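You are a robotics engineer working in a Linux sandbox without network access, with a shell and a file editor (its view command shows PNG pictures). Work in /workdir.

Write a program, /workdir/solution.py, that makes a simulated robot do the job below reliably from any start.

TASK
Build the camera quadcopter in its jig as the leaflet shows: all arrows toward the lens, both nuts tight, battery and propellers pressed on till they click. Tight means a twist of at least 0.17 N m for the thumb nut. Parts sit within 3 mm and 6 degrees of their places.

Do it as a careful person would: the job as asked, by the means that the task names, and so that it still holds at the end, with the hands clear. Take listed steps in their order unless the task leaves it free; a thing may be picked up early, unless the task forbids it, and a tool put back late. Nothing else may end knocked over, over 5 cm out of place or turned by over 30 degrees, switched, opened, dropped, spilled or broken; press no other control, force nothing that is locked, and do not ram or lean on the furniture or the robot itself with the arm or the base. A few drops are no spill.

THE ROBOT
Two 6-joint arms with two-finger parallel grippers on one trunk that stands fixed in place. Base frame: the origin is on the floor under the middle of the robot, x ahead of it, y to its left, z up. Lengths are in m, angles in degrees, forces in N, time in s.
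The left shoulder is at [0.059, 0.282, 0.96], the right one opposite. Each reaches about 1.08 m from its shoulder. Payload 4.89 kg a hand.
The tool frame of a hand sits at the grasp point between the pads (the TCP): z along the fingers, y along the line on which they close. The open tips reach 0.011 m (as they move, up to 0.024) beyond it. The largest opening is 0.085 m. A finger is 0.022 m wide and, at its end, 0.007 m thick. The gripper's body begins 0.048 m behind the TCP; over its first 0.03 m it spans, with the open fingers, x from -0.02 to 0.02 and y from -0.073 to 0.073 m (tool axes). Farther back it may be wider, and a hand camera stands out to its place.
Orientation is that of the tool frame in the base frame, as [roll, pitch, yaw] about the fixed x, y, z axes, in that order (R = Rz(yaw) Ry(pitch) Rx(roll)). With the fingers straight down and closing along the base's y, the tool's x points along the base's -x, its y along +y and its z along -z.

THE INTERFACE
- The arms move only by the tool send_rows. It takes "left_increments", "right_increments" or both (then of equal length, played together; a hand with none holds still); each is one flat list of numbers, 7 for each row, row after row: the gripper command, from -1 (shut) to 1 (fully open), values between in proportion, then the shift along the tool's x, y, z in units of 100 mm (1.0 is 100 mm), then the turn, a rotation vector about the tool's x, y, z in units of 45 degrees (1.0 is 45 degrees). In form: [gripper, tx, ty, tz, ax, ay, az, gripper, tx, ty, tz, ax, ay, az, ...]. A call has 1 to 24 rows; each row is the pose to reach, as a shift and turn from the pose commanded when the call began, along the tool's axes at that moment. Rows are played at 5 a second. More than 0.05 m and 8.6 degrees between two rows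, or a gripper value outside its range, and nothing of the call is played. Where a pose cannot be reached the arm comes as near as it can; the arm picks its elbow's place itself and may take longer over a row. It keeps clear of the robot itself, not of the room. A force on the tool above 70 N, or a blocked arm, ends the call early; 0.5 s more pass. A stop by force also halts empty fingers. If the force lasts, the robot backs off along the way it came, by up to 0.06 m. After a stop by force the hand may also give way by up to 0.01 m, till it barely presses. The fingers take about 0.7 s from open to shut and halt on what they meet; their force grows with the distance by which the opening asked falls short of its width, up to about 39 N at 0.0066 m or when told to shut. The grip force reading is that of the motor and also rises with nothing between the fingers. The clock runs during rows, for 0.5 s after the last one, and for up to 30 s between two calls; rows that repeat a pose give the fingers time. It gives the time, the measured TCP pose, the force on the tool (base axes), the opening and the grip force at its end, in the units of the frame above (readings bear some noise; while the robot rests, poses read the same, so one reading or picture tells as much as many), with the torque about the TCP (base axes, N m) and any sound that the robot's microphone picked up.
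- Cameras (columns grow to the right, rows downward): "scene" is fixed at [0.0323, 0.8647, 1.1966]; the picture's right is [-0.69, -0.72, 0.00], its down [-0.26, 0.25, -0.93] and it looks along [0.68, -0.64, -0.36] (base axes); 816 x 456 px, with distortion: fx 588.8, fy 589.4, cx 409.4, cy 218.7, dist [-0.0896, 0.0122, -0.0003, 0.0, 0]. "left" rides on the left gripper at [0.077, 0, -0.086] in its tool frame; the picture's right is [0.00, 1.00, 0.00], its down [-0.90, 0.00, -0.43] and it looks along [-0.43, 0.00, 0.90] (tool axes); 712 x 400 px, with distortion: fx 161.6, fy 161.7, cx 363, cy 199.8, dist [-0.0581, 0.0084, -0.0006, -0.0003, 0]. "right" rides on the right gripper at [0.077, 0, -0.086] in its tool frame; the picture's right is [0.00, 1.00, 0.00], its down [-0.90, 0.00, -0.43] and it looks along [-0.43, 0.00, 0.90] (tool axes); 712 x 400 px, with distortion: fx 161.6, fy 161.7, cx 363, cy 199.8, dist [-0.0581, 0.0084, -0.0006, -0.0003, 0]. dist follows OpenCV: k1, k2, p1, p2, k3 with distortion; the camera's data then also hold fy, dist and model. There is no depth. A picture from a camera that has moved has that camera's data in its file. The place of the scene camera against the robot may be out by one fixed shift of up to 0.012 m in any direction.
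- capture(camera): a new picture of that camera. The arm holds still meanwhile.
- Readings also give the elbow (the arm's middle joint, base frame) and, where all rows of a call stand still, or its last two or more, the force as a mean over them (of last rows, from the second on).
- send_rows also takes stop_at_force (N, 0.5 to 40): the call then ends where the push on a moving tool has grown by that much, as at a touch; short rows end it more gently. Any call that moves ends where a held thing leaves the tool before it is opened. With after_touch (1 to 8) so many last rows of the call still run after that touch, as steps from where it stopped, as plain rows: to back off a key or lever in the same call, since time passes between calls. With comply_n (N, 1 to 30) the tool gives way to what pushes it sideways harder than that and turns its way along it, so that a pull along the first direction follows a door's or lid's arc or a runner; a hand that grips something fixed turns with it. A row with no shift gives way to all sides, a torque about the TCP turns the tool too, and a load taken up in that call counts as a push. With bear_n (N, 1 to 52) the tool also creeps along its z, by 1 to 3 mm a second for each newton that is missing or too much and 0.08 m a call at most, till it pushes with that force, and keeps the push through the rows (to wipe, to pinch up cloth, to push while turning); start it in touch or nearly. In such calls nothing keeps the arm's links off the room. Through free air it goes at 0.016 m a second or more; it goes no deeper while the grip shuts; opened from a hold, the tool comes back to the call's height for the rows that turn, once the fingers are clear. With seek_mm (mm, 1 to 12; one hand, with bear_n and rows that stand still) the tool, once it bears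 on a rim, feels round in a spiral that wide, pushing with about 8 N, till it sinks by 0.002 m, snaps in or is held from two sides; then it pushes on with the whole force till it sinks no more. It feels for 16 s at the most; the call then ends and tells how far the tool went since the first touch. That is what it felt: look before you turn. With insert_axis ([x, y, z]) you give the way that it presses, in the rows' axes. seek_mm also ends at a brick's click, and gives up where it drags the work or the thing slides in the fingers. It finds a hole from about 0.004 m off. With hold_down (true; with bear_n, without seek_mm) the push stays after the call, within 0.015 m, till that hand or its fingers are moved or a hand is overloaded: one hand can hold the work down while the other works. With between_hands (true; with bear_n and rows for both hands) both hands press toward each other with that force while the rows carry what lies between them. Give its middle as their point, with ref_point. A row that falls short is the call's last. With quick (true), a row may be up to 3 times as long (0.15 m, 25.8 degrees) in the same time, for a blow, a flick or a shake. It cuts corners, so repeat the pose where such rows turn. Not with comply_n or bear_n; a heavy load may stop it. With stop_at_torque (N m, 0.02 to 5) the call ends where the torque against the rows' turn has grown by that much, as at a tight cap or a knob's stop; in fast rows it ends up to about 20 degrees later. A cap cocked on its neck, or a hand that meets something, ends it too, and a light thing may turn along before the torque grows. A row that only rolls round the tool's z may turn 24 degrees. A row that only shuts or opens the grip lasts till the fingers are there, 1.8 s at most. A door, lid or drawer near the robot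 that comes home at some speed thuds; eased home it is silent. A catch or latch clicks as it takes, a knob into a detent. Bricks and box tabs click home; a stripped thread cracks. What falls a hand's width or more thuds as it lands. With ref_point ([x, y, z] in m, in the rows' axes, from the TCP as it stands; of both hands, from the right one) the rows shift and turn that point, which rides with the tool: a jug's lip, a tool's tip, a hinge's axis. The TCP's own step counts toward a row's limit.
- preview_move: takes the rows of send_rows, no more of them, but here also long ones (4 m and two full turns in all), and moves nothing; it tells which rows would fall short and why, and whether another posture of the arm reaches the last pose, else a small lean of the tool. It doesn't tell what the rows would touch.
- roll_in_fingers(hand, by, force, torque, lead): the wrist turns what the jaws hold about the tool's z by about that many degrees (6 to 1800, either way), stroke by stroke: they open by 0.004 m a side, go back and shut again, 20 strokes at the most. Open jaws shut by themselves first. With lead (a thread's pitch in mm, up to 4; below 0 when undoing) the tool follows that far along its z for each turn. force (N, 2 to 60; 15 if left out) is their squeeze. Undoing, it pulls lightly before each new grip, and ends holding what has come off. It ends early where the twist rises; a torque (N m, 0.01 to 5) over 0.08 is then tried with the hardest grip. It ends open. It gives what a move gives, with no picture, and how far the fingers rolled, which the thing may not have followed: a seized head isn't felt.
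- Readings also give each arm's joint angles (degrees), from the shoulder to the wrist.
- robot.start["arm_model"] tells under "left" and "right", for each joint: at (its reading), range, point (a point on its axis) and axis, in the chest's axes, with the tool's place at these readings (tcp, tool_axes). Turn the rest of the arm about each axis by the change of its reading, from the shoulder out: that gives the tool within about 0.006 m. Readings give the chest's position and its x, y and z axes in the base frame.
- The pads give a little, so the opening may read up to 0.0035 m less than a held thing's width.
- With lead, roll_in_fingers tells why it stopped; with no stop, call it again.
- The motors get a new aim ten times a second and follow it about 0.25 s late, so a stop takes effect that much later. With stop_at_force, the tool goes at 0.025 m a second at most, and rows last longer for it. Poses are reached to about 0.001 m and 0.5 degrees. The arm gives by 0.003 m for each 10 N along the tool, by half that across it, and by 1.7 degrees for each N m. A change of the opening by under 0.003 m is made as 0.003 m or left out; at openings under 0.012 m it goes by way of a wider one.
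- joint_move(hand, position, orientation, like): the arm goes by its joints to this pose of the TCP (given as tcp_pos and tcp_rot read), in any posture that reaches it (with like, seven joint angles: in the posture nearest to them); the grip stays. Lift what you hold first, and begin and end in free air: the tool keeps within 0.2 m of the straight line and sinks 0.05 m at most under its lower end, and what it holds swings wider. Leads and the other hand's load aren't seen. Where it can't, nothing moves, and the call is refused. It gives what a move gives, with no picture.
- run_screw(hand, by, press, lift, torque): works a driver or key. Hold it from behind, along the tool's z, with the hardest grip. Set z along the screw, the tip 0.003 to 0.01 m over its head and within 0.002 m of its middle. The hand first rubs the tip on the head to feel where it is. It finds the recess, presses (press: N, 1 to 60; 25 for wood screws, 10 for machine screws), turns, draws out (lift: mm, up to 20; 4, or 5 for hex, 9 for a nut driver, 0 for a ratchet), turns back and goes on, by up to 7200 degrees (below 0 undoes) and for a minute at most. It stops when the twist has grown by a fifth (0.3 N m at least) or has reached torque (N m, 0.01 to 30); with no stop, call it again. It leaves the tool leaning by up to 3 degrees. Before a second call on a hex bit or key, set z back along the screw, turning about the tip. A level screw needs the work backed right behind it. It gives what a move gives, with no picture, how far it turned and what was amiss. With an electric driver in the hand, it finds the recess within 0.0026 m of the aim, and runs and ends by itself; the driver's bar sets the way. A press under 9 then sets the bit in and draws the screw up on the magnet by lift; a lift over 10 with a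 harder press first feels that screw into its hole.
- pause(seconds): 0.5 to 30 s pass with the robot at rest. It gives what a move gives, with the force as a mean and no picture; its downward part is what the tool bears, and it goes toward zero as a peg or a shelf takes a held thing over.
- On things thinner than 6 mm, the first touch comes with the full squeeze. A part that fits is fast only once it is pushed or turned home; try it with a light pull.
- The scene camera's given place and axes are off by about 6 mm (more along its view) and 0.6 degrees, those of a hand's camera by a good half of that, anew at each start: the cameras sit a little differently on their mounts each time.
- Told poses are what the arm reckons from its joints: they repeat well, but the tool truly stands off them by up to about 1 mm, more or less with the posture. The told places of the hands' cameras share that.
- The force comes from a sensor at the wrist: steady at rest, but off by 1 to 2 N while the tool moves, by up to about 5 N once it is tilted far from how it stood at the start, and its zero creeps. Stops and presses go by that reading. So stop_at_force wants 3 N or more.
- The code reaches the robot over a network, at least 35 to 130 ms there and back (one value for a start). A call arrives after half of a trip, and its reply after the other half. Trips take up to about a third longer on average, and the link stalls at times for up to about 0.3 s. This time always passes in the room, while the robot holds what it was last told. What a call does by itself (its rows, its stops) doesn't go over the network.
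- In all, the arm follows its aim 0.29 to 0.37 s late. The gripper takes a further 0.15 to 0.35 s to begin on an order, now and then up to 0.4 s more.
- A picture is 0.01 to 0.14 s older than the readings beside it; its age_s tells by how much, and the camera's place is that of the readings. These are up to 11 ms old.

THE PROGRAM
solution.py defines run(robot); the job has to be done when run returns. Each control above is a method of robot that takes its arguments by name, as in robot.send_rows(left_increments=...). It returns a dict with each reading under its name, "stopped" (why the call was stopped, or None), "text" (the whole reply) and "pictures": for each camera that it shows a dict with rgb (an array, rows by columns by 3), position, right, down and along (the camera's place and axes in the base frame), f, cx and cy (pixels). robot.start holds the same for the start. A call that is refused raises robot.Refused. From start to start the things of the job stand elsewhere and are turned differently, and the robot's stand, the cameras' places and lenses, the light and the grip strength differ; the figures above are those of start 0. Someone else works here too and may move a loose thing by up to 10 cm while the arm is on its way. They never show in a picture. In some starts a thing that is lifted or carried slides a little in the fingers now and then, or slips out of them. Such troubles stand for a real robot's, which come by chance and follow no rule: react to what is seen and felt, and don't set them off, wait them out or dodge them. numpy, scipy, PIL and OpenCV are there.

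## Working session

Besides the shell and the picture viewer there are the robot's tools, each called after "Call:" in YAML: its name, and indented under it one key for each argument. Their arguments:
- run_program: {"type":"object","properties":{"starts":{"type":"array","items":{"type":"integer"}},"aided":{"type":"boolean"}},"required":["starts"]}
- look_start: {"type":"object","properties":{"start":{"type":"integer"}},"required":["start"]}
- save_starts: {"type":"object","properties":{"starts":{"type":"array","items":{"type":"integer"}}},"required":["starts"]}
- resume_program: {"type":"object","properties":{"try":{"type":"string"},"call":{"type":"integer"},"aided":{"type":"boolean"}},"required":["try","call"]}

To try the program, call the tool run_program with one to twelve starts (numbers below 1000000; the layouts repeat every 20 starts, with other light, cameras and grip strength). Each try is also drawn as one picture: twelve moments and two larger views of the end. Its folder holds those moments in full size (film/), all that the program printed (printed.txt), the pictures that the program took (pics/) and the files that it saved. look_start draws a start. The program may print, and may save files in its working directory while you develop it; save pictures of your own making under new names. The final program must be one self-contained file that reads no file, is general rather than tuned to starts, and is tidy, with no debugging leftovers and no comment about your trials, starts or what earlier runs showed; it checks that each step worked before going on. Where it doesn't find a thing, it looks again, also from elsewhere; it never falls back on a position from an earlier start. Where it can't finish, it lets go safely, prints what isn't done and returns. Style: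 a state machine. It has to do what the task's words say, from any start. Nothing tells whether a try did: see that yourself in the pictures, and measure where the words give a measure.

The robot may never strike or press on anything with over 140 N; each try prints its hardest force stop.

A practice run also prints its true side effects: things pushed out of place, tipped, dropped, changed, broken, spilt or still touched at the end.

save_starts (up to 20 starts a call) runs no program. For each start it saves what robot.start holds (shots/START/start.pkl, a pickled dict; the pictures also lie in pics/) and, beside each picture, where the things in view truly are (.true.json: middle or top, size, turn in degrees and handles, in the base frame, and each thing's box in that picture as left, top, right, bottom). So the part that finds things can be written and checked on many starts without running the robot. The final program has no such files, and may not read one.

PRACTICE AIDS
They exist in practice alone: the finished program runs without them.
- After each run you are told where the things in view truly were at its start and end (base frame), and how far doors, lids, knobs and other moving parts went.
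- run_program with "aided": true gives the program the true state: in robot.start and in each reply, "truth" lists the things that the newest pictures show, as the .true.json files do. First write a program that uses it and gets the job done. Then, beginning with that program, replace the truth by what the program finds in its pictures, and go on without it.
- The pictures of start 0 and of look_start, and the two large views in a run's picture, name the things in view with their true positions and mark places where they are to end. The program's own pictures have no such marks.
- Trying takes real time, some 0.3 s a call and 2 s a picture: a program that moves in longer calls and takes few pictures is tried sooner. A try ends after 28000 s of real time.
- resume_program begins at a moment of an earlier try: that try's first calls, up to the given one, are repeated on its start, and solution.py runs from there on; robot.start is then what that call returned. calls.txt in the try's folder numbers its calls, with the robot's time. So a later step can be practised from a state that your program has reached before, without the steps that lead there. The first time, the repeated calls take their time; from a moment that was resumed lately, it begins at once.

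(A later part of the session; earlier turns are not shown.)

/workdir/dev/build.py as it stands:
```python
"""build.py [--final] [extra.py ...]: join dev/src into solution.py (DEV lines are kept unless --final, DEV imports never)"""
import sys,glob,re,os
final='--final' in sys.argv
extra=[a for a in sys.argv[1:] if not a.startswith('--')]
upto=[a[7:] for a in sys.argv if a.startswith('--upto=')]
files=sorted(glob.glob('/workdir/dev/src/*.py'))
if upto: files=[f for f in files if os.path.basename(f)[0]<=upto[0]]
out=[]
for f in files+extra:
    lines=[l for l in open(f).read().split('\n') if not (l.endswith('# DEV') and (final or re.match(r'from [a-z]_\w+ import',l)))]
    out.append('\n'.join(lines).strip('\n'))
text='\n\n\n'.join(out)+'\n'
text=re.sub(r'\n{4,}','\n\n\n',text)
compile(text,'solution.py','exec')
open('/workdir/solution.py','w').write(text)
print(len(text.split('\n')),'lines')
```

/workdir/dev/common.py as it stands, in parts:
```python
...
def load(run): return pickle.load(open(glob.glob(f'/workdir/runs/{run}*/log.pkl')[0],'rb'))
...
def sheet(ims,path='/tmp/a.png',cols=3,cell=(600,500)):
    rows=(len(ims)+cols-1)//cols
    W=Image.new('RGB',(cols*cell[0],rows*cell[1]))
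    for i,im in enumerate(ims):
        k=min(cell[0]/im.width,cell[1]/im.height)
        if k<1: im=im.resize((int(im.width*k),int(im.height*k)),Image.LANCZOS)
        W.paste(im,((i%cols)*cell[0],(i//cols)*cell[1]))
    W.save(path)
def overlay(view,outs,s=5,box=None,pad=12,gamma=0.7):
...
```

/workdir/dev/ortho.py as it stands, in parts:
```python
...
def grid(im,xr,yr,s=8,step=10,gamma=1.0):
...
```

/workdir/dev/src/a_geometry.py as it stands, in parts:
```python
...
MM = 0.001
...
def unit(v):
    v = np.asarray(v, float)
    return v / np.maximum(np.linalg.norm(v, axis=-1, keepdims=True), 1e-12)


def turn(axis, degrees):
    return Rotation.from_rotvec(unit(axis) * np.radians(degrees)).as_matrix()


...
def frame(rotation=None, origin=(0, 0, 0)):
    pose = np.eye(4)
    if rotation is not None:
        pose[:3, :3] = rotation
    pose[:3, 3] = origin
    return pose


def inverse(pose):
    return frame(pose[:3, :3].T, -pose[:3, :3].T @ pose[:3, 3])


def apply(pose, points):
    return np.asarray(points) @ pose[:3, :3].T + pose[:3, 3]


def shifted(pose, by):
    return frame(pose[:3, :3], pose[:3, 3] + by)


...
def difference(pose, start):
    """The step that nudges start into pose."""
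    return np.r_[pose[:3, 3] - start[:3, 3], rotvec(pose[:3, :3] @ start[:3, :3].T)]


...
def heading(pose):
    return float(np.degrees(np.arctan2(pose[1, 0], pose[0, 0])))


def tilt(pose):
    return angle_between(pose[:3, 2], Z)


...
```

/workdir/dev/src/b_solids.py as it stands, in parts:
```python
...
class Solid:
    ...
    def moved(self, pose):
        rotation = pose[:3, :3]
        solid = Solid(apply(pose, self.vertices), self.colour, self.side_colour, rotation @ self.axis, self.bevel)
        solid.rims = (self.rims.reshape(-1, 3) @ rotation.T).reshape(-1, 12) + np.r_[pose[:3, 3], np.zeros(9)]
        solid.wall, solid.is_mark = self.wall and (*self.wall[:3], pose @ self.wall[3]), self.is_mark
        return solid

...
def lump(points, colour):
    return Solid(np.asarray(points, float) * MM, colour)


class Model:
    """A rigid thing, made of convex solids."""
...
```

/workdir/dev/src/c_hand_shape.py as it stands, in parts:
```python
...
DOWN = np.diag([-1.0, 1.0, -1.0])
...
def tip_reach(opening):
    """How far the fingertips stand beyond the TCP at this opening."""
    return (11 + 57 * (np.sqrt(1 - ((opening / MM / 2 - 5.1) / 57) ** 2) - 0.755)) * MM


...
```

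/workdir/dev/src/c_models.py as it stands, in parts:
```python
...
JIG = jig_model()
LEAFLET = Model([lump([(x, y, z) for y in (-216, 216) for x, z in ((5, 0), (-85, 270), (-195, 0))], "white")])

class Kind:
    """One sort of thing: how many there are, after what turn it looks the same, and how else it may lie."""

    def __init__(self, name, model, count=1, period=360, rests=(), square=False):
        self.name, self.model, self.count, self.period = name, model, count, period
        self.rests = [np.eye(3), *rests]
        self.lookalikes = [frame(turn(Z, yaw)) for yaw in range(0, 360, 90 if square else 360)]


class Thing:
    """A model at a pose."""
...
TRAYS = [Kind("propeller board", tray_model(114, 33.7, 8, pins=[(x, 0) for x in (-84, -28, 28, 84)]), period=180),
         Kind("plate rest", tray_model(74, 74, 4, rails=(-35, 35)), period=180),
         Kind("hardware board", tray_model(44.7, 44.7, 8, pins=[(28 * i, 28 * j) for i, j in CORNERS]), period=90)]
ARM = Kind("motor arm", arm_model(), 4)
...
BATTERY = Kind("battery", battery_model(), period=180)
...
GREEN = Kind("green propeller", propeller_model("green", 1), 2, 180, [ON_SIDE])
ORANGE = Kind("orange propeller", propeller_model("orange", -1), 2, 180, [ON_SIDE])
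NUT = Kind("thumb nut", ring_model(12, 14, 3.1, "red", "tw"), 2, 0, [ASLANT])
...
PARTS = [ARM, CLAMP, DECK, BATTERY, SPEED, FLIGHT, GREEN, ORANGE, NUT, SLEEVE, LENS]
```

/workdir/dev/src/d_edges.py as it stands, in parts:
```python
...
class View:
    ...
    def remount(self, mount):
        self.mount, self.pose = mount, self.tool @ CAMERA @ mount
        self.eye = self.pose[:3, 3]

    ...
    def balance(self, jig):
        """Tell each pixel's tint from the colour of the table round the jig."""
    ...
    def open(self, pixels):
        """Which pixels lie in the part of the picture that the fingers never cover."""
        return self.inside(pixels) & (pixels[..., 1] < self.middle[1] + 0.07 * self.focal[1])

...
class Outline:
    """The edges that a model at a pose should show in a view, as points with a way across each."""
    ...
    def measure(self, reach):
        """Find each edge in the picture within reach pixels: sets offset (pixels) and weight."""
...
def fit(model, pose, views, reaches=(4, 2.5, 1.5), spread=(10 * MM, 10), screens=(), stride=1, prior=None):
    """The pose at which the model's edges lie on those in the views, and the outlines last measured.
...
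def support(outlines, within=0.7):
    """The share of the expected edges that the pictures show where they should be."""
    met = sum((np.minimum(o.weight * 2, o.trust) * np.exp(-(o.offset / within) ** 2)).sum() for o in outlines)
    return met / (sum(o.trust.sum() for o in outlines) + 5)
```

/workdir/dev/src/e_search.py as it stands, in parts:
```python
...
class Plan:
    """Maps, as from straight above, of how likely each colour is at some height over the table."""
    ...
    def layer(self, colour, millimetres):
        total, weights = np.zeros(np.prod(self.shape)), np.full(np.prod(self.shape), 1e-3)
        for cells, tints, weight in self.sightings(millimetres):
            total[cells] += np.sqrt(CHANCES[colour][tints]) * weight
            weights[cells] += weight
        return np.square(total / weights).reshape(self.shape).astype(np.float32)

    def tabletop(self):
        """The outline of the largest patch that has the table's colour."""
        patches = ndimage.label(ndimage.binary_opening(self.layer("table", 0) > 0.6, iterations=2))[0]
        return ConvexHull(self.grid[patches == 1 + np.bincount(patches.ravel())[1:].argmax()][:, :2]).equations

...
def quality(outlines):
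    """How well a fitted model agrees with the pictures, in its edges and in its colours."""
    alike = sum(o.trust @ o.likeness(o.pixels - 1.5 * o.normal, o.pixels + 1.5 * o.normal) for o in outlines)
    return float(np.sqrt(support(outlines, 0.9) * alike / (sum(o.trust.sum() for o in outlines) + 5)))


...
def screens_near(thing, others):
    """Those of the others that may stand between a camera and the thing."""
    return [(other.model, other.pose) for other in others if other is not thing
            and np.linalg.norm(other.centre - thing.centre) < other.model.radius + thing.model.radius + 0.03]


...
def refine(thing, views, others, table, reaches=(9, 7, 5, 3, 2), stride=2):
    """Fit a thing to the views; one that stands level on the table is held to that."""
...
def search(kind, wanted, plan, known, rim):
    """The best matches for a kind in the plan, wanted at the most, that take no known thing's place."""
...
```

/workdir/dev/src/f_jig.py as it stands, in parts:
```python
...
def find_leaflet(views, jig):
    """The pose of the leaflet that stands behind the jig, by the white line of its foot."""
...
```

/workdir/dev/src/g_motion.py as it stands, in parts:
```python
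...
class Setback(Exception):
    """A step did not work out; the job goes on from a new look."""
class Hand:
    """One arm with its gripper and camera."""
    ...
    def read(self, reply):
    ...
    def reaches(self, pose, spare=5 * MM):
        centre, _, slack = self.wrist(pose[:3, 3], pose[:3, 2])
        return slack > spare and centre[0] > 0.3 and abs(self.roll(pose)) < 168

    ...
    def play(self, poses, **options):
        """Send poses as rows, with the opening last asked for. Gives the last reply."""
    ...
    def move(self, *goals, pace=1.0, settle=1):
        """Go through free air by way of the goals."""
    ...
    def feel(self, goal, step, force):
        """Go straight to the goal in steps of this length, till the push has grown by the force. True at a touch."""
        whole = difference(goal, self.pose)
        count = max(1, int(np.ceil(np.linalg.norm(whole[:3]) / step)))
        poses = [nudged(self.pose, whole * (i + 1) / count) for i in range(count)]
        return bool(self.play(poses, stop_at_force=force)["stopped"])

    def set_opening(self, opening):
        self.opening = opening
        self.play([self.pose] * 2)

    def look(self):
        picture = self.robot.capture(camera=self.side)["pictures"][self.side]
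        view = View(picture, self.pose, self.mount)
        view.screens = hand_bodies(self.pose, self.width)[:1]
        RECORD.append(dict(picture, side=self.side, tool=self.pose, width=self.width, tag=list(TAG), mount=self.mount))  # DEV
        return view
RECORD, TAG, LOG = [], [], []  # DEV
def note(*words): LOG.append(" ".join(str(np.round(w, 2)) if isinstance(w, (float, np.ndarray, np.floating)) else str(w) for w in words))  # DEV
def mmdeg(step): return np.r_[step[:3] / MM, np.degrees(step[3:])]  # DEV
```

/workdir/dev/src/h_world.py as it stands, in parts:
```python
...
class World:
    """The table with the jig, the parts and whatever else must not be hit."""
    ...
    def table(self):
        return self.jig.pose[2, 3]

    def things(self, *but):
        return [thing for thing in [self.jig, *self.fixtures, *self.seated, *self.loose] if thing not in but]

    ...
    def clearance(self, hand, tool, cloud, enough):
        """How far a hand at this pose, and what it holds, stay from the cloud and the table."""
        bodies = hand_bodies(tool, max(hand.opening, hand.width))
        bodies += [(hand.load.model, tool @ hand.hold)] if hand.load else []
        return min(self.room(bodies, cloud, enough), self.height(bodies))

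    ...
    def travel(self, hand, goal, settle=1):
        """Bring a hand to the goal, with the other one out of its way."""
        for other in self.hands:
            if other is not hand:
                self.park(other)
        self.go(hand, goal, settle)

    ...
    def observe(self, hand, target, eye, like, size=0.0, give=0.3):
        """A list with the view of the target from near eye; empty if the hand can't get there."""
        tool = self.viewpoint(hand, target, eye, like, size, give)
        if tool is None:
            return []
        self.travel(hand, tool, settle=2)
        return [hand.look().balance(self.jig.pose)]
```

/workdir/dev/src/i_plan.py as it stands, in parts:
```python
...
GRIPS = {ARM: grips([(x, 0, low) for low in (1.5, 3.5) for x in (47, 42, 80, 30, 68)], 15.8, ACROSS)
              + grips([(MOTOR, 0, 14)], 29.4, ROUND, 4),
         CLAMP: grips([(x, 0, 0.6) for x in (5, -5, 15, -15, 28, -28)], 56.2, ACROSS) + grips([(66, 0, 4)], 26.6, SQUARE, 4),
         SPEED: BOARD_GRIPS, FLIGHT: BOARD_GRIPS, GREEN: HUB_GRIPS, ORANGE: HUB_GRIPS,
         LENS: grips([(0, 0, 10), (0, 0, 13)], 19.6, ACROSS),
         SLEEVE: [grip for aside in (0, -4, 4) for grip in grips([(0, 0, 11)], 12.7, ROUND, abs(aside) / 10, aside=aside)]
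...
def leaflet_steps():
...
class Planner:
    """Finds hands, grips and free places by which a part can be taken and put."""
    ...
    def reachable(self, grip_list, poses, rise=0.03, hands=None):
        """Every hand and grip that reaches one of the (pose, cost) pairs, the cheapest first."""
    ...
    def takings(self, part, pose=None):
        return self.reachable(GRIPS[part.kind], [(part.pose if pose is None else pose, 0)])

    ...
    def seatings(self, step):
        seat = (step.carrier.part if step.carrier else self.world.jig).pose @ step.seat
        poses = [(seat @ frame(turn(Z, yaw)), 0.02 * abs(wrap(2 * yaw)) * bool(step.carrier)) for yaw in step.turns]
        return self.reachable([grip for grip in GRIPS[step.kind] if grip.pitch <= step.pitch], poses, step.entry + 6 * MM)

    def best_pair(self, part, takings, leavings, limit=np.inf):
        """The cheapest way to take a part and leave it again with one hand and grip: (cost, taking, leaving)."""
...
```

```bash
cd /workdir; cat > dev/src/j_look.py <<'E'
from i_plan import *  # DEV


# ---------------------------------------------------------------- looking round

def facing(direction):
    """Fingers down, with the camera looking along this direction."""
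    return turn(Z, np.degrees(np.arctan2(direction[1], direction[0]))) @ DOWN


def upright(tool):
    """The nearest rotation to the tool's with the fingers no more than 20 degrees from straight down."""
    lean = 180 - tilt(tool)
    return tool[:3, :3] if lean < 20 else turn(np.cross(tool[:3, 2], -Z), lean - 20) @ tool[:3, :3]


class Lookout:
    """Takes pictures with the hands' cameras and keeps the world up to date with them."""

    def __init__(self, world):
        self.world = world

    def find_jig(self):
        for ahead, lean in ((0.65, 12), (0.75, 20), (0.55, 5)):
            views = []
            for hand in sorted(self.world.hands, key=lambda hand: hand.pose[1, 3] * hand.outward):
                hand.move(frame(turn(Y, -lean) @ DOWN, (ahead, 0.19 * hand.outward, 1.02)), pace=2)
                views.append(hand.look())
            pose, match = find_jig(views)
            if match > 0.45:
                self.world.jig, self.world.fixtures = Thing(JIG, pose), [Thing(UNSEEN, pose)]
                return True
        return False

    def circle_jig(self, hand):
        """Views of the jig from several sides."""
        centre, views = self.world.jig.pose[:3, 3], []
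        radial = unit((centre - hand.base) * [1, 1, 0])
        for yaw, short, height, lean in ((-80, 0.05, 0.17, 0), (0, 0.15, 0.15, 25), (0, 0.04, 0.19, 0),
                                         (70, 0.1, 0.17, 15), (140, 0.03, 0.16, 0)):
            ahead = turn(Z, yaw * hand.outward) @ radial
            views += self.world.observe(hand, centre, centre - short * ahead + height * Z,
                                        turn(np.cross(ahead, Z), lean) @ facing(ahead), 0.07)
        return views

    def sweep(self, hand, shift=0.0):
        """Views of the hand's half of the table."""
        views = []
        for row, aside in enumerate((0.44, 0.27, 0.09)):
            for ahead in (-0.17, -0.01, 0.15)[::-1 if row % 2 else 1]:
                spot = self.world.jig.pose[:3, 3] + (ahead + shift / 2, (aside + shift) * hand.outward, 0)
                views += self.world.observe(hand, spot, spot + 0.2 * Z, facing(X), 0.06)
        return views

    def touch_table(self, hand, views):
        """The table's height, felt at a bare spot near the jig."""
        world = self.world
        plan = Plan(views, world.jig.pose[:3, 3], (0.22, 0.4), 5 * MM)
        spots = plan.grid[ndimage.distance_transform_edt(np.pad(plan.layer("table", 0) > 0.6, 1))[1:-1, 1:-1] * plan.step > 0.034]
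        spots = spots[np.argsort(np.linalg.norm(spots - world.jig.pose[:3, 3] + 0.1 * X, axis=1))]
        for spot in spots[::10][:4]:
            hand.opening = 22 * MM
            tool = frame(facing(spot - hand.base), spot + tip_reach(hand.opening) * Z)
            if hand.reaches(shifted(tool, 0.07 * Z)):
                world.travel(hand, shifted(tool, 0.05 * Z))
                touched = hand.feel(shifted(tool, 4 * MM * Z), 5 * MM, 4) or hand.feel(shifted(tool, -5 * MM * Z), 0.5 * MM, 3)
                note("touch", hand.side, (hand.pose[:3, 3] - tool[:3, 3]) / MM, hand.force, hand.width / MM, hand.reply["text"][:200])  # DEV
                height = hand.pose[2, 3] - tip_reach(hand.width)
                hand.move(shifted(tool, 0.05 * Z))
                if touched and abs(height - world.table) < 3 * MM:
                    return height
        return world.table

    def calibrate(self, hand, first):
        """Learn how the hand's camera sits. Gives the views taken, which cover the hand's half of the table."""
        world, agreed = self.world, self.world.jig.pose
        close = self.circle_jig(hand)
        world.jig.pose, hand.mount, match = calibrate(close, agreed, hand.mount, 10 * MM)
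        note("calibrated", hand.side, world.jig.pose[:3, 3] / MM, mmdeg(difference(hand.mount, np.eye(4))), match)  # DEV
        if match < 0.35:
            world.jig.pose, hand.mount = agreed, np.eye(4)
            raise Setback(f"the {hand.side} camera does not show the jig as it should")
        views = close + self.sweep(hand)
        felt = shifted(world.jig.pose, (self.touch_table(hand, views) - world.table) * Z)
        felt, hand.mount, match = calibrate(close, felt, hand.mount, 0.003 * MM)
        note("felt", hand.side, felt[:3, 3] / MM, mmdeg(difference(hand.mount, np.eye(4))), match)  # DEV
        world.jig.pose = frame(turn(Z, heading(felt)), felt[:3, 3]) if first else agreed
        hand.bias = world.jig.pose[:3, 3] - felt[:3, 3]
        hand.pose = shifted(hand.pose, hand.bias)
        for view in views:
            view.tool, view.screens = shifted(view.tool, hand.bias), [(model, shifted(pose, hand.bias)) for model, pose in view.screens]
            view.remount(hand.mount)
        return views

    def map_table(self, views):
        """Find the table's rim, the leaflet and the trays."""
        world = self.world
        plan = Plan(views, apply(world.jig.pose, (-0.03, 0, 0)), (0.29, 0.63), 5 * MM)
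        world.rim = plan.tabletop()
        pose, match = find_leaflet(views, world.jig.pose)
        world.fixtures = [Thing(LEAFLET, pose)] if match > 0.35 else world.fixtures
        for kind in TRAYS:
            world.fixtures += search(kind, 1, plan, world.things(), world.rim)

    def missing(self, kind):
        return kind.count - sum(thing.kind is kind for thing in self.world.things())

    def find_parts(self, views, centre, half):
        """Add to the world those missing parts that the views show round a point."""
        world = self.world
        plan = Plan(views, np.r_[centre[:2], world.table], half)
        for kind in PARTS:
            if self.missing(kind):
                world.loose += search(kind, self.missing(kind), plan, world.things(), world.rim)

    def close_views(self, hand, centre, like, size, count):
        views = []
        for ahead, aside in ((0.015, 0.03), (0.04, -0.03), (-0.005, -0.01))[:count]:
            views += self.world.observe(hand, centre, centre + like @ (ahead, aside, 0) + 0.125 * Z, like, size, 0.14)
        return views

    def inspect(self, hand, part, tool):
        """Measure a loose part from near by. False, and the part forgotten, if it is not there."""
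        world = self.world
        views = self.close_views(hand, part.centre, upright(tool), min(part.model.radius, 0.04), 2 if tilt(part.pose) < 1 else 3)
        others = world.things(part)
        tried = [refine(Thing(part.model, part.pose @ lookalike, part.kind), views, others, world.table, (7, 5, 3, 2, 1.5), 1)
                 for lookalike in part.kind.lookalikes if views]
        best = max(tried, key=lambda thing: thing.quality, default=None)
        note("inspect", part.kind.name, len(views), [round(t.quality, 2) for t in tried], mmdeg(difference(best.pose, part.pose)) if best else "", tilt(best.pose) if best else "")  # DEV
        if best and best.quality > 0.42:
            part.pose, part.quality = best.pose, best.quality
            show(views, part.model, part.pose, screens_near(part, others))  # DEV
            return True
        world.loose.remove(part)
        self.find_parts(views, part.centre, 0.14)
        return False

    def measure_hold(self, hand, views):
        """Where the held part sits in the fingers."""
        part, aboard = hand.load, [view.aboard() for view in views]
        spread = (np.array([1.5, 0.7, 0.3]) * MM, (0.5, 2, 0.5))
        hold, outlines = fit(part.model, hand.hold, aboard, (4, 3, 2, 1.5), spread)
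        note("hold", mmdeg(difference(hold @ frame(origin=part.model.centre), hand.hold @ frame(origin=part.model.centre))), quality(outlines))  # DEV
        show(views[-1:], part.model, views[-1].tool @ hold)  # DEV
        hand.hold = hold
        return quality(outlines)

    def measure_seat(self, hand, step, views):
        """How the step's seat has to be moved to agree with the views."""
        world = self.world
        if step.carrier:
            anchors, model, pose = [step.carrier.part], ARM.model, step.carrier.part.pose
        else:
            anchors, pose = [world.jig] + [thing for thing in world.seated if thing.kind is not ARM], world.jig.pose
            model = Model([solid.moved(inverse(pose) @ thing.pose) for thing in anchors for solid in thing.model.solids])
        screens = screens_near(Thing(model, pose), world.things(hand.load, *anchors))
        for view in views:
            view.screens = view.screens[:1] + [(hand.load.model, view.tool @ hand.hold)]
        seen, outlines = fit(model, pose, views, (4, 3, 2, 1.5), (np.array([2, 2, 0.3]) * MM, (0.1, 0.1, 1.5)), screens)
        note("seat", mmdeg(difference(seen @ step.seat, pose @ step.seat)), support(outlines))  # DEV
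        show(views, model, seen, screens)  # DEV
        return seen @ inverse(pose)
E
cat > dev/src/k_job.py <<'E'
from j_look import *  # DEV


# ---------------------------------------------------------------- the job

class Job:
    """The state machine: each state does one thing, checks it, and returns the next state."""

    def __init__(self, robot):
        self.robot = robot
        self.world = World([Hand(robot, side) for side in ("left", "right")])
        self.planner, self.lookout = Planner(self.world), Lookout(self.world)
        self.steps = leaflet_steps()
        self.step = self.part = self.taking = self.leaving = None

    @property
    def hand(self):
        return self.taking.hand

    def run(self, state):
        while state:
            TAG[:] = [state.__name__, self.step and self.step.kind.name]  # DEV
            note(f"== {state.__name__} t={self.world.hands[0].reply['time']:.0f}/{self.world.hands[1].reply['time']:.0f} call={CALLS[0]} cpu={time.process_time():.0f}")  # DEV
            state = state()

    def survey(self):
        world, views = self.world, []
        self.lookout.find_jig()
        for hand in sorted(world.hands, key=lambda hand: np.linalg.norm(hand.base - world.jig.pose[:3, 3])):
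            views += self.lookout.calibrate(hand, not views)
        self.lookout.map_table(views)
        self.lookout.find_parts(views, apply(world.jig.pose, (-0.03, 0, 0)), (0.27, 0.6))
        note("found", [(t.kind.name[:3], round(t.quality, 2)) for t in world.loose])  # DEV
        return self.choose

    def choose(self):
        checkpoint(self)  # DEV
        left = [step for step in self.steps if not step.part]
        if not left:
            return None
        self.step, planner = left[0], self.planner
        leavings = planner.seatings(self.step)
        options = [(planner.best_pair(part, planner.takings(part), leavings), part)
                   for part in self.world.loose if part.kind is self.step.kind]
        (cost, self.taking, self.leaving), self.part = min(options, key=lambda option: option[0][0])
        note("choose", self.step.kind.name, self.hand.side, cost, self.taking.grip.pitch, self.part.centre)  # DEV
        return self.inspect

    def inspect(self):
        self.hand.opening = self.taking.opening
        if not self.lookout.inspect(self.hand, self.part, self.taking.tool):
            return self.choose
        cost, self.taking, self.leaving = self.planner.best_pair(
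            self.part, self.planner.reachable(GRIPS[self.part.kind], [(self.part.pose, 0)], hands=[self.hand]), self.planner.seatings(self.step))
        return self.take

    def take(self):
        hand, tool, grip = self.hand, self.taking.tool, self.taking.grip
        hand.opening = self.taking.opening
        self.world.travel(hand, shifted(tool, -0.028 * tool[:3, 2]), settle=2)
        touched = hand.feel(tool, 4 * MM, 4)
        note("down", touched, mmdeg(difference(hand.pose, tool)), hand.force)  # DEV
        hand.set_opening(0)
        note("shut", hand.width / MM, grip.width / MM, hand.force, hand.reply[hand.side + "_gripper_force"], mmdeg(difference(hand.pose, tool)))  # DEV
        hand.load, hand.hold = self.part, inverse(grip.tool)
        hand.move(shifted(hand.pose, 0.028 * Z))
        return self.aim

    def aim(self):
        hand, step, world = self.hand, self.step, self.world
        hover = shifted(self.leaving.tool, (step.entry + 6 * MM) * Z)
        cloud, views = world.cloud(world.things(self.part), hover[:3, 3], 0.35), []
        asides = [shifted(hover, hover[:3, :3] @ (-ahead, aside, 0) + rise * Z)
                  for rise in (0, 0.015, 0.03) for ahead in (0.035, 0) for aside in (0.025, -0.025)]
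        asides = [pose for pose in asides if hand.reaches(pose) and world.clearance(hand, pose, cloud, 6 * MM) > 4 * MM]
        for pose in asides[:1] + [hover]:
            world.travel(hand, pose, settle=2)
            views.append(hand.look().balance(world.jig.pose))
        self.lookout.measure_hold(hand, views)
        self.seat = self.lookout.measure_seat(hand, step, views) @ self.leaving.pose
        return self.insert

    def insert(self):
        hand, step = self.hand, self.step
        goal = self.seat @ inverse(hand.hold)
        hand.move(shifted(goal, (step.entry + 2.5 * MM) * Z), settle=2)
        note("above", mmdeg(difference(hand.pose, goal)), hand.force)  # DEV
        hand.feel(shifted(goal, -2.5 * MM * Z), 1.5 * MM, 4)
        note("felt", mmdeg(difference(hand.pose, goal)), hand.force, sound(hand))  # DEV
        experiment(self, goal)  # DEV
        return self.release

    def release(self):
        hand, part = self.hand, self.part
        hand.load = None
        hand.set_opening(self.leaving.opening)
        part.pose, self.step.part = self.leaving.pose, part
        self.world.loose.remove(part)
        self.world.seated.append(part)
        hand.move(shifted(hand.pose, -0.03 * hand.pose[:3, 2]))
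        return self.verify

    def verify(self):
        hand, part, world = self.hand, self.part, self.world
        views = self.lookout.close_views(hand, part.centre, upright(hand.pose), min(part.model.radius, 0.04), 2)
        screens = screens_near(part, world.things())
        pose, outlines = fit(part.model, self.seat, views, (4, 3, 2, 1.5), (3 * MM, 3), screens)
        note("verify", mmdeg(difference(pose @ frame(origin=part.model.centre), self.seat @ frame(origin=part.model.centre))), quality(outlines))  # DEV
        show(views, part.model, pose, screens)  # DEV
        if part.kind is ARM:
            part.pose = frame(turn(Z, heading(pose)), np.r_[pose[:2, 3], part.pose[2, 3]])
        return self.choose
E
python - <<'E'
def sub(p,a,b,n=1):
    s=open(p).read(); assert s.count(a)>=1,(p,a); open(p,'w').write(s.replace(a,b))
sub('/workdir/dev/src/c_models.py','\n\nclass Kind:','''UNSEEN = Model([lump([(x, y, z) for y in (-300, 300) for x, z in ((-140, 0), (-210, 270), (-400, 0))], "white")])


class Kind:''')
sub('/workdir/dev/src/g_motion.py','def mmdeg','''def show(views, model, pose, screens=()): SHOWN.extend((view.number, list(TAG), (o := Outline(view, model, pose, screens).measure(2)).pixels, o.normal, o.offset, o.weight) for view in views)  # DEV
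SHOWN, CALLS = [], [0]  # DEV
def mmdeg''')
sub('/workdir/dev/src/g_motion.py','        RECORD.append(','        view.number = len(RECORD)  # DEV\n        RECORD.append(')
E
cat > dev/exp/harness.py <<'E'
import pickle, time, os, json, traceback, re
CONF = json.load(open('/workdir/dev/conf.json'))
KINDS = {k.name: k for k in TRAYS + PARTS}
class Done(BaseException): pass
class Counting:
    def __init__(s, robot): s.r = robot; s.start = robot.start; s.Refused = robot.Refused
    def __getattr__(s, name):
        def call(**kw):
            CALLS[0] += 1
            out = getattr(s.r, name)(**kw)
            if name != 'capture' and (out.get('stopped') or name != 'send_rows' or 'bear_n' in kw or re.search('sound|heard', out['text'], re.I)):
                note('   >', CALLS[0], name, {k: v for k, v in kw.items() if 'incr' not in k}, brief(out))
            return out
        return call
def brief(out):
    return ' | '.join(l for l in out['text'].split('\n') if not re.match(r'(left|right|chest|time)[_ :]', l))[:420]
def sound(hand): return ''
def checkpoint(job):
    w = job.world; n = sum(bool(s.part) for s in job.steps)
    pack = lambda L: [(t.kind.name if t.kind else 'leaflet', t.pose, t.quality) for t in L]
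    pickle.dump(dict(start={k: job.robot.start[k] for k in ('arm_model', 'chest position')}, call=CALLS[0], jig=w.jig.pose, rim=w.rim, fixtures=pack(w.fixtures), seated=pack(w.seated), loose=pack(w.loose),
                     hands=[(h.mount, h.bias, h.opening) for h in w.hands], steps=[w.seated.index(s.part) if s.part else None for s in job.steps]), open(f'ck{CALLS[0]}.pkl', 'wb'))
    note('CHECKPOINT', CALLS[0], 'seated', n)
    if n >= CONF.get('stop', 99): raise Done
def restore(job, ck):
    w = job.world
    unpack = lambda L: [Thing(KINDS[n].model if n in KINDS else LEAFLET, T, KINDS.get(n)) for n, T, q in L]
    w.jig, w.rim, w.fixtures, w.seated, w.loose = Thing(JIG, ck['jig']), ck['rim'], unpack(ck['fixtures']), unpack(ck['seated']), unpack(ck['loose'])
    for h, (h.mount, h.bias, h.opening) in ((h, v) for h, v in zip(w.hands, ck['hands']) if globals().update(h=h) is None): pass
    for s, i in zip(job.steps, ck['steps']): s.part = None if i is None else w.seated[i]
    for h in w.hands: h.read(job.robot.start)
    CALLS[0] = ck['call']
def run(robot):
    t0 = time.time(); robot = Counting(robot); ck = None
    if robot.start['time'] > 0:
        ck = pickle.load(open(CONF['resume'], 'rb'))
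        robot.start = {**ck['start'], **robot.start}
        if 'left_tcp_pos' not in robot.start: robot.start = {**robot.start, **robot.pause(seconds=0.5)}; ck['call'] += 1
    job = Job(robot)
    try:
        if ck: restore(job, ck)
        job.run(job.choose if ck else job.survey)
    except Done: pass
    except Exception: note(traceback.format_exc()); print(traceback.format_exc()[-500:])
    open('log.txt', 'w').write('\n'.join(LOG) + '\n')
    pickle.dump(RECORD, open('log.pkl', 'wb')); pickle.dump(SHOWN, open('shown.pkl', 'wb'))
    print('real', round(time.time() - t0), 'cpu', round(time.process_time()), 'seated', len(job.world.seated))
E
python - <<'E'
p='/workdir/dev/exp/harness.py'; s=open(p).read()
a=s.index('    for h, (h.mount'); b=s.index('    for s, i in zip')
open(p,'w').write(s[:a]+"    for h, v in zip(w.hands, ck['hands']): h.mount, h.bias, h.opening = v\n"+s[b:])
E
cat > dev/exp/x1.py <<'E'
def experiment(job, goal):
    hand, kind = job.hand, job.step.kind
    left = lambda: mmdeg(difference(hand.pose, goal))
    if kind is NUT:
        for i in range(4):
            r = hand.read(job.robot.roll_in_fingers(hand=hand.side, by=1800, lead=1, torque=0.25))
            note('rolled', left(), hand.width/MM, hand.force)
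            if left()[2] < 1: break
        hand.opening = hand.width
    elif kind in (BATTERY, GREEN, ORANGE):
        for f in (6, 8, 10):
            hand.feel(shifted(goal, -6*MM*Z), 0.5*MM, f); note('pushed', f, left(), hand.force)
    elif left()[2] > 1.5:
        hand.play([hand.pose]*3, bear_n=10, seek_mm=3); note('sought', left(), hand.force)
        hand.feel(shifted(goal, -2.5 * MM * Z), 1.5 * MM, 4); note('felt', left(), hand.force)
E
cat > dev/shown.py <<'E'
"""shown.py run [tag words] : overlays recorded by show()"""
import sys; sys.path[:0]=['/workdir/dev']
from common import *
from types import SimpleNamespace as NS
d=glob.glob(f'/workdir/runs/{sys.argv[1]}*/')[0]; R=pickle.load(open(d+'log.pkl','rb')); S=pickle.load(open(d+'shown.pkl','rb'))
words=[w for w in sys.argv[2:] if not w[0].isdigit()]; rng=[w for w in sys.argv[2:] if w[0].isdigit()]
S=[s for s in S if all(any(x in str(s[1]) for x in w.split('|')) for w in words)]
if rng: a,b=map(int,rng[0].split('-')); S=[s for s in S if a<=s[0]<=b]
ims=[]
for n,tag,px,nr,off,w in S[:24]:
    if not len(px): continue
    v=NS(rgb=R[n]['rgb'],size=np.array([712,400])); k=max(1.5,min(6,450/(np.ptp(px,axis=0).max()+24)))
    im=overlay(v,[NS(pixels=px,normal=nr,offset=off,weight=w)],k); ImageDraw.Draw(im).text((2,2),f'{n} {tag}',fill='yellow'); ims.append(im)
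cols=4 if len(ims)<=12 else 6
sheet(ims,cols=cols,cell=(1800//cols,1500//cols)); print(len(S))
E
echo '{"stop":99}' > dev/conf.json; python dev/build.py dev/exp/harness.py dev/exp/x1.py
```

```text
1644 lines
```

Call:
run_program:
  starts: [63]

```text
start 63: the program ran to its end; ended at 235 s after 111 calls; force stops 0; side effects: cq arm0 is still touched; picture: runs/008_start63/film.png
truly, at the start (base frame, m): motor arm middle [0.477, 0.213, 0.762], turned -159.0 degrees; motor arm middle [0.552, 0.305, 0.762], turned 18.0 degrees; motor arm middle [0.523, 0.376, 0.762], turned -6.0 degrees; motor arm middle [0.506, 0.526, 0.762], turned 64.0 degrees; clamp plate middle [0.462, 0.09, 0.757], turned 7.0 degrees; speed controller middle [0.726, -0.267, 0.744], turned 163.0 degrees; flight controller middle [0.466, 0.008, 0.744], turned -143.0 degrees; flight camera middle [0.588, -0.202, 0.751], turned 148.0 degrees; spacer sleeve middle [0.804, 0.068, 0.753], turned 165.0 degrees; spacer sleeve middle [0.416, -0.079, 0.753], turned -32.0 degrees; top deck middle [0.688, -0.133, 0.758], turned -85.0 degrees; green propeller middle [0.743, 0.485, 0.746], turned 119.0 degrees; orange propeller middle [0.59, 0.481, 0.746], turned -73.0 degrees; green propeller middle [0.685, 0.227, 0.746], turned 13.0 degrees; orange propeller middle [0.785, 0.249, 0.746], turned -87.0 degrees; thumb nut middle [0.64, -0.303, 0.747], turned 149.0 degrees
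truly, at the end (base frame, m): motor arm middle [0.551, 0.265, 0.79], turned -162.0 degrees; motor arm middle [0.552, 0.305, 0.762], turned 17.0 degrees; motor arm middle [0.581, 0.051, 0.78], turned -135.0 degrees; motor arm middle [0.506, 0.526, 0.762], turned 64.0 degrees; clamp plate middle [0.462, 0.09, 0.757], turned 7.0 degrees; speed controller middle [0.726, -0.267, 0.744], turned 163.0 degrees; flight controller middle [0.466, 0.008, 0.744], turned -143.0 degrees; flight camera middle [0.588, -0.202, 0.751], turned 148.0 degrees; spacer sleeve middle [0.804, 0.068, 0.753], turned 165.0 degrees; spacer sleeve middle [0.416, -0.079, 0.753], turned -32.0 degrees; top deck middle [0.688, -0.133, 0.758], turned -85.0 degrees; green propeller middle [0.743, 0.485, 0.746], turned 119.0 degrees; orange propeller middle [0.59, 0.481, 0.746], turned -73.0 degrees; green propeller middle [0.685, 0.227, 0.746], turned 13.0 degrees; orange propeller middle [0.785, 0.249, 0.746], turned -87.0 degrees; thumb nut middle [0.64, -0.303, 0.747], turned 149.0 degrees
    ~~~~~~~^^^^^^^^^^^^^^^^^^^^^^^^^^^^^^^^^^
  File "solution.py", line 1489, in run
    state = state()
  File "solution.py", line 1542, in aim
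    world.travel(hand, pose, settle=2)
    ~~~~~~~~~~~~^^^^^^^^^^^^^^^^^^^^^^
  File "solution.py", line 1106, in travel
    self.go(hand, goal, settle)
    ~~~~~~~^^^^^^^^^^^^^^^^^^^^
  File "solution.py", line 1124, in go
    raise Setback(f"there is no clear way for the {hand.side} hand")
<run_path>.Setback: there is no clear way for the right hand

real 263 cpu 84 seated 1
```

```bash
cd /workdir; cat runs/008_start63/log.txt | cut -c1-330 | head -70; python dev/shown.py 008
```

```text
== survey t=0/0 call=0 cpu=1
calibrated left [629.41  99.73 739.33] [ 2.38 -2.74  6.81 -0.26  0.17  0.09] 0.64
   > 36 send_rows {'stop_at_force': 3} stopped in row 10 (left hand): the force on the tool changed by as much as was asked; the commanded pose now lies on the row's line, as far along as the tool got
touch left [ 0.39 -0.23  0.01] [0.  0.1 0.7] 21.6 time: 44.6
left_tcp_pos: [0.5648, 0.2345, 0.764]
left_tcp_rot: [-179.9, -0.1, 160.0]
left_contact_force: [0.0, 0.1, 0.7]
left_moment: [-0.06, -0.01, -0.01]
left_width: 0.0216
left_gripper_force: 0.0
l
felt left [629.42  99.73 739.32] [ 2.38 -2.73  6.83 -0.25  0.17  0.08] 0.64
calibrated right [630.47 100.07 740.62] [-2.8  -2.67 -2.72  0.05  0.42 -0.14] 0.7
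   > 69 send_rows {'stop_at_force': 3} stopped in row 16 (right hand): the force on the tool changed by as much as was asked; the commanded pose now lies on the row's line, as far along as the tool got
touch right [-0.37  0.03 -0.78] [0.3 0.2 1. ] 21.6 time: 97.3
left_tcp_pos: [0.421, 0.6197, 1.0205]
left_tcp_rot: [179.9, 0.2, -132.1]
left_contact_force: [-0.2, 0.2, -0.2]
left_moment: [-0.03, -0.04, -0.02]
left_width: 0.0216
left_gripper_force: 0.0

felt right [630.56 100.08 739.82] [-2.42 -3.12 -2.03  0.05  0.29  0.  ] 0.69
found [('mot', 0.6), ('mot', 0.6), ('mot', 0.6), ('mot', 0.55), ('cla', 0.71), ('top', 0.68), ('bat', 0.51), ('spe', 0.66), ('fli', 0.61), ('gre', 0.67), ('gre', 0.64), ('ora', 0.71), ('ora', 0.5), ('thu', 0.76), ('thu', 0.67), ('spa', 0.61), ('spa', 0.61), ('fli', 0.62)]
== choose t=49/99 call=70 cpu=21
CHECKPOINT 70 seated 0
choose motor arm left 0.59 0 [0.52 0.38 0.76]
== inspect t=49/99 call=70 cpu=38
inspect motor arm 2 [0.56] [ 1.04  0.39 -0.01 -0.   -0.   -0.28] 0.0
== take t=138/134 call=75 cpu=38
down False [ 0.12 -0.29  0.08  0.07 -0.31  0.12] [-0.3  0.   0.2]
shut 16.1 15.8 [0.1 0.  0.5] 38.9 [ 0.12 -0.29  0.28  0.07 -0.31  0.12]
== aim t=145/134 call=79 cpu=38
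hold [-0.    0.14  0.14  0.17 -0.8   0.65] 0.39
seat [ 0.71 -0.47 -0.08 -0.12 -0.01 -0.01] 0.46
== insert t=153/134 call=83 cpu=39
above [-0.78 -0.04 11.66  0.04  0.06 -0.04] [-0.2  0.6 -0.4]
   > 85 send_rows {'stop_at_force': 4} stopped in row 10 (left hand): the force on the tool changed by as much as was asked; the commanded pose now lies on the row's line, as far along as the tool got
felt [ 0.12 -0.44  0.66  0.04  0.06 -0.04] [-0.2  0.1  0.5] 
== release t=157/134 call=85 cpu=39
== verify t=160/134 call=87 cpu=39
verify [ 0.32 -0.18  0.44 -0.18 -1.46  0.49] 0.35
== choose t=163/134 call=91 cpu=39
CHECKPOINT 91 seated 1
choose motor arm right 16.5 0 [0.48 0.21 0.76]
== inspect t=163/134 call=91 cpu=56
inspect motor arm 2 [0.11] [ -1.06   6.18   0.63 -18.83  -6.26   0.34] 19.84
== choose t=185/192 call=97 cpu=58
CHECKPOINT 97 seated 1
choose motor arm right 1.16 0 [0.53 0.14 0.77]
== inspect t=185/192 call=97 cpu=69
inspect motor arm 3 [0.15] [ 1.76  1.01 -3.5   1.32  1.94  0.14] 19.76
== choose t=185/211 call=103 cpu=71
CHECKPOINT 103 seated 1
choose motor arm right 0.5 0 [0.55 0.26 0.76]
== inspect t=185/211 call=103 cpu=82
inspect motor arm 2 [0.43] [-0.38 -0.38  0.    0.   -0.   -0.1 ] 0.0
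== take t=185/228 call=107 cpu=82
down False [ 0.04  0.23 -0.12 -0.16 -0.16 -0.05] [-0.2  0.1  0.9]
shut 16.1 15.8 [-0.5  0.2  0.7] 38.5 [-0.06  0.23 -0.12 -0.16 -0.16 -0.05]
== aim t=185/235 call=111 cpu=82
Traceback (most recent call last):
  File "solution.py", line 1621, in run
    job.run(job.choose if ck else job.survey)
    ~~~~~~~^^^^^^^^^^^^^^^^^^^^^^^^^^^^^^^^^^
  File "solution.py", line 1489, in run
    state = state()
  File "solution.py", line 1542, in aim
    world.travel(hand, pose, settle=2)
    ~~~~~~~~~~~~^^^^^^^^^^^^^^^^^^^^^^
9
```

View /tmp/a.png

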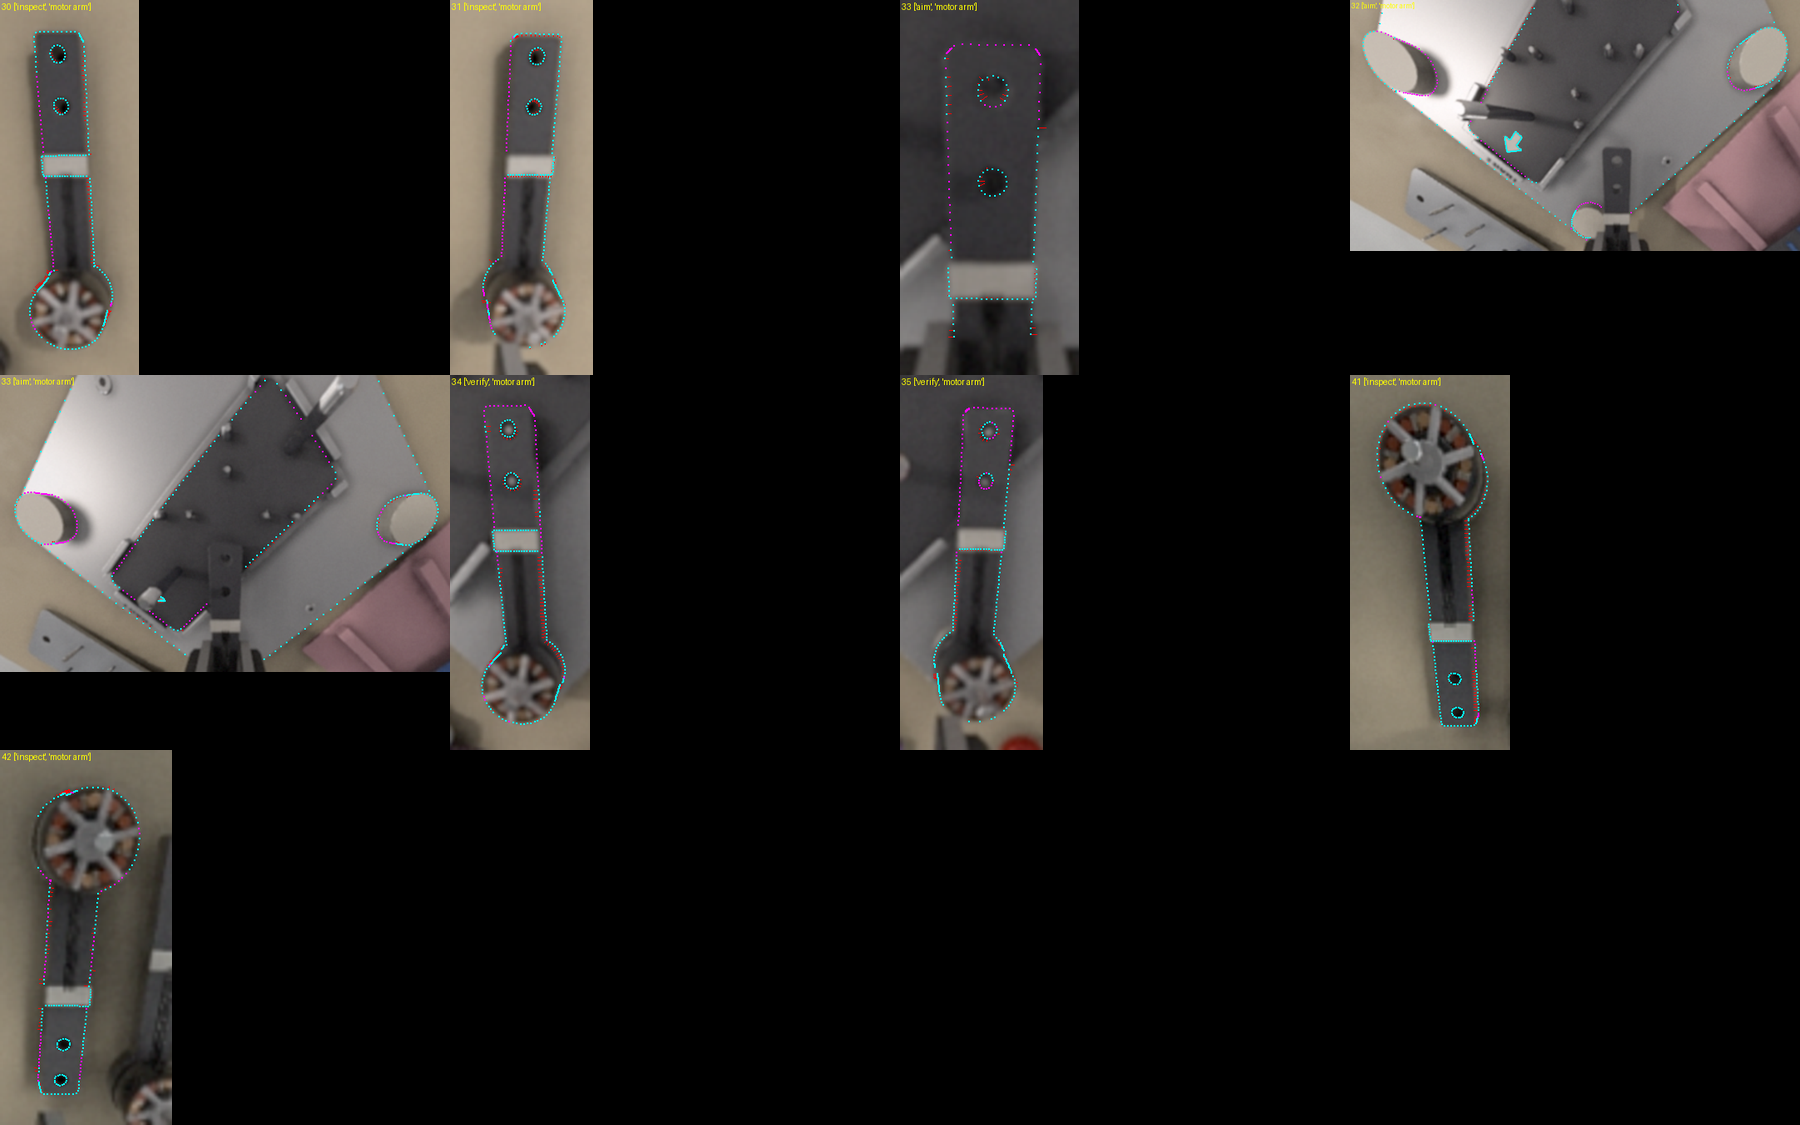

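```bash
cd /workdir; python - <<'E'
import sys; sys.path[:0]=['/workdir/dev']
from common import *
R=load('008'); print([(i,r['tag'][0],r['side'][0]) for i,r in enumerate(R)][28:])
sheet([Image.fromarray(R[i]['rgb']) for i in (32,33,36,37)],'/tmp/b.png',cols=2,cell=(712,400))
E
```

```text
[(28, 'survey', 'r'), (29, 'survey', 'r'), (30, 'inspect', 'l'), (31, 'inspect', 'l'), (32, 'aim', 'l'), (33, 'aim', 'l'), (34, 'verify', 'l'), (35, 'verify', 'l'), (36, 'inspect', 'r'), (37, 'inspect', 'r'), (38, 'inspect', 'r'), (39, 'inspect', 'r'), (40, 'inspect', 'r'), (41, 'inspect', 'r'), (42, 'inspect', 'r')]
```

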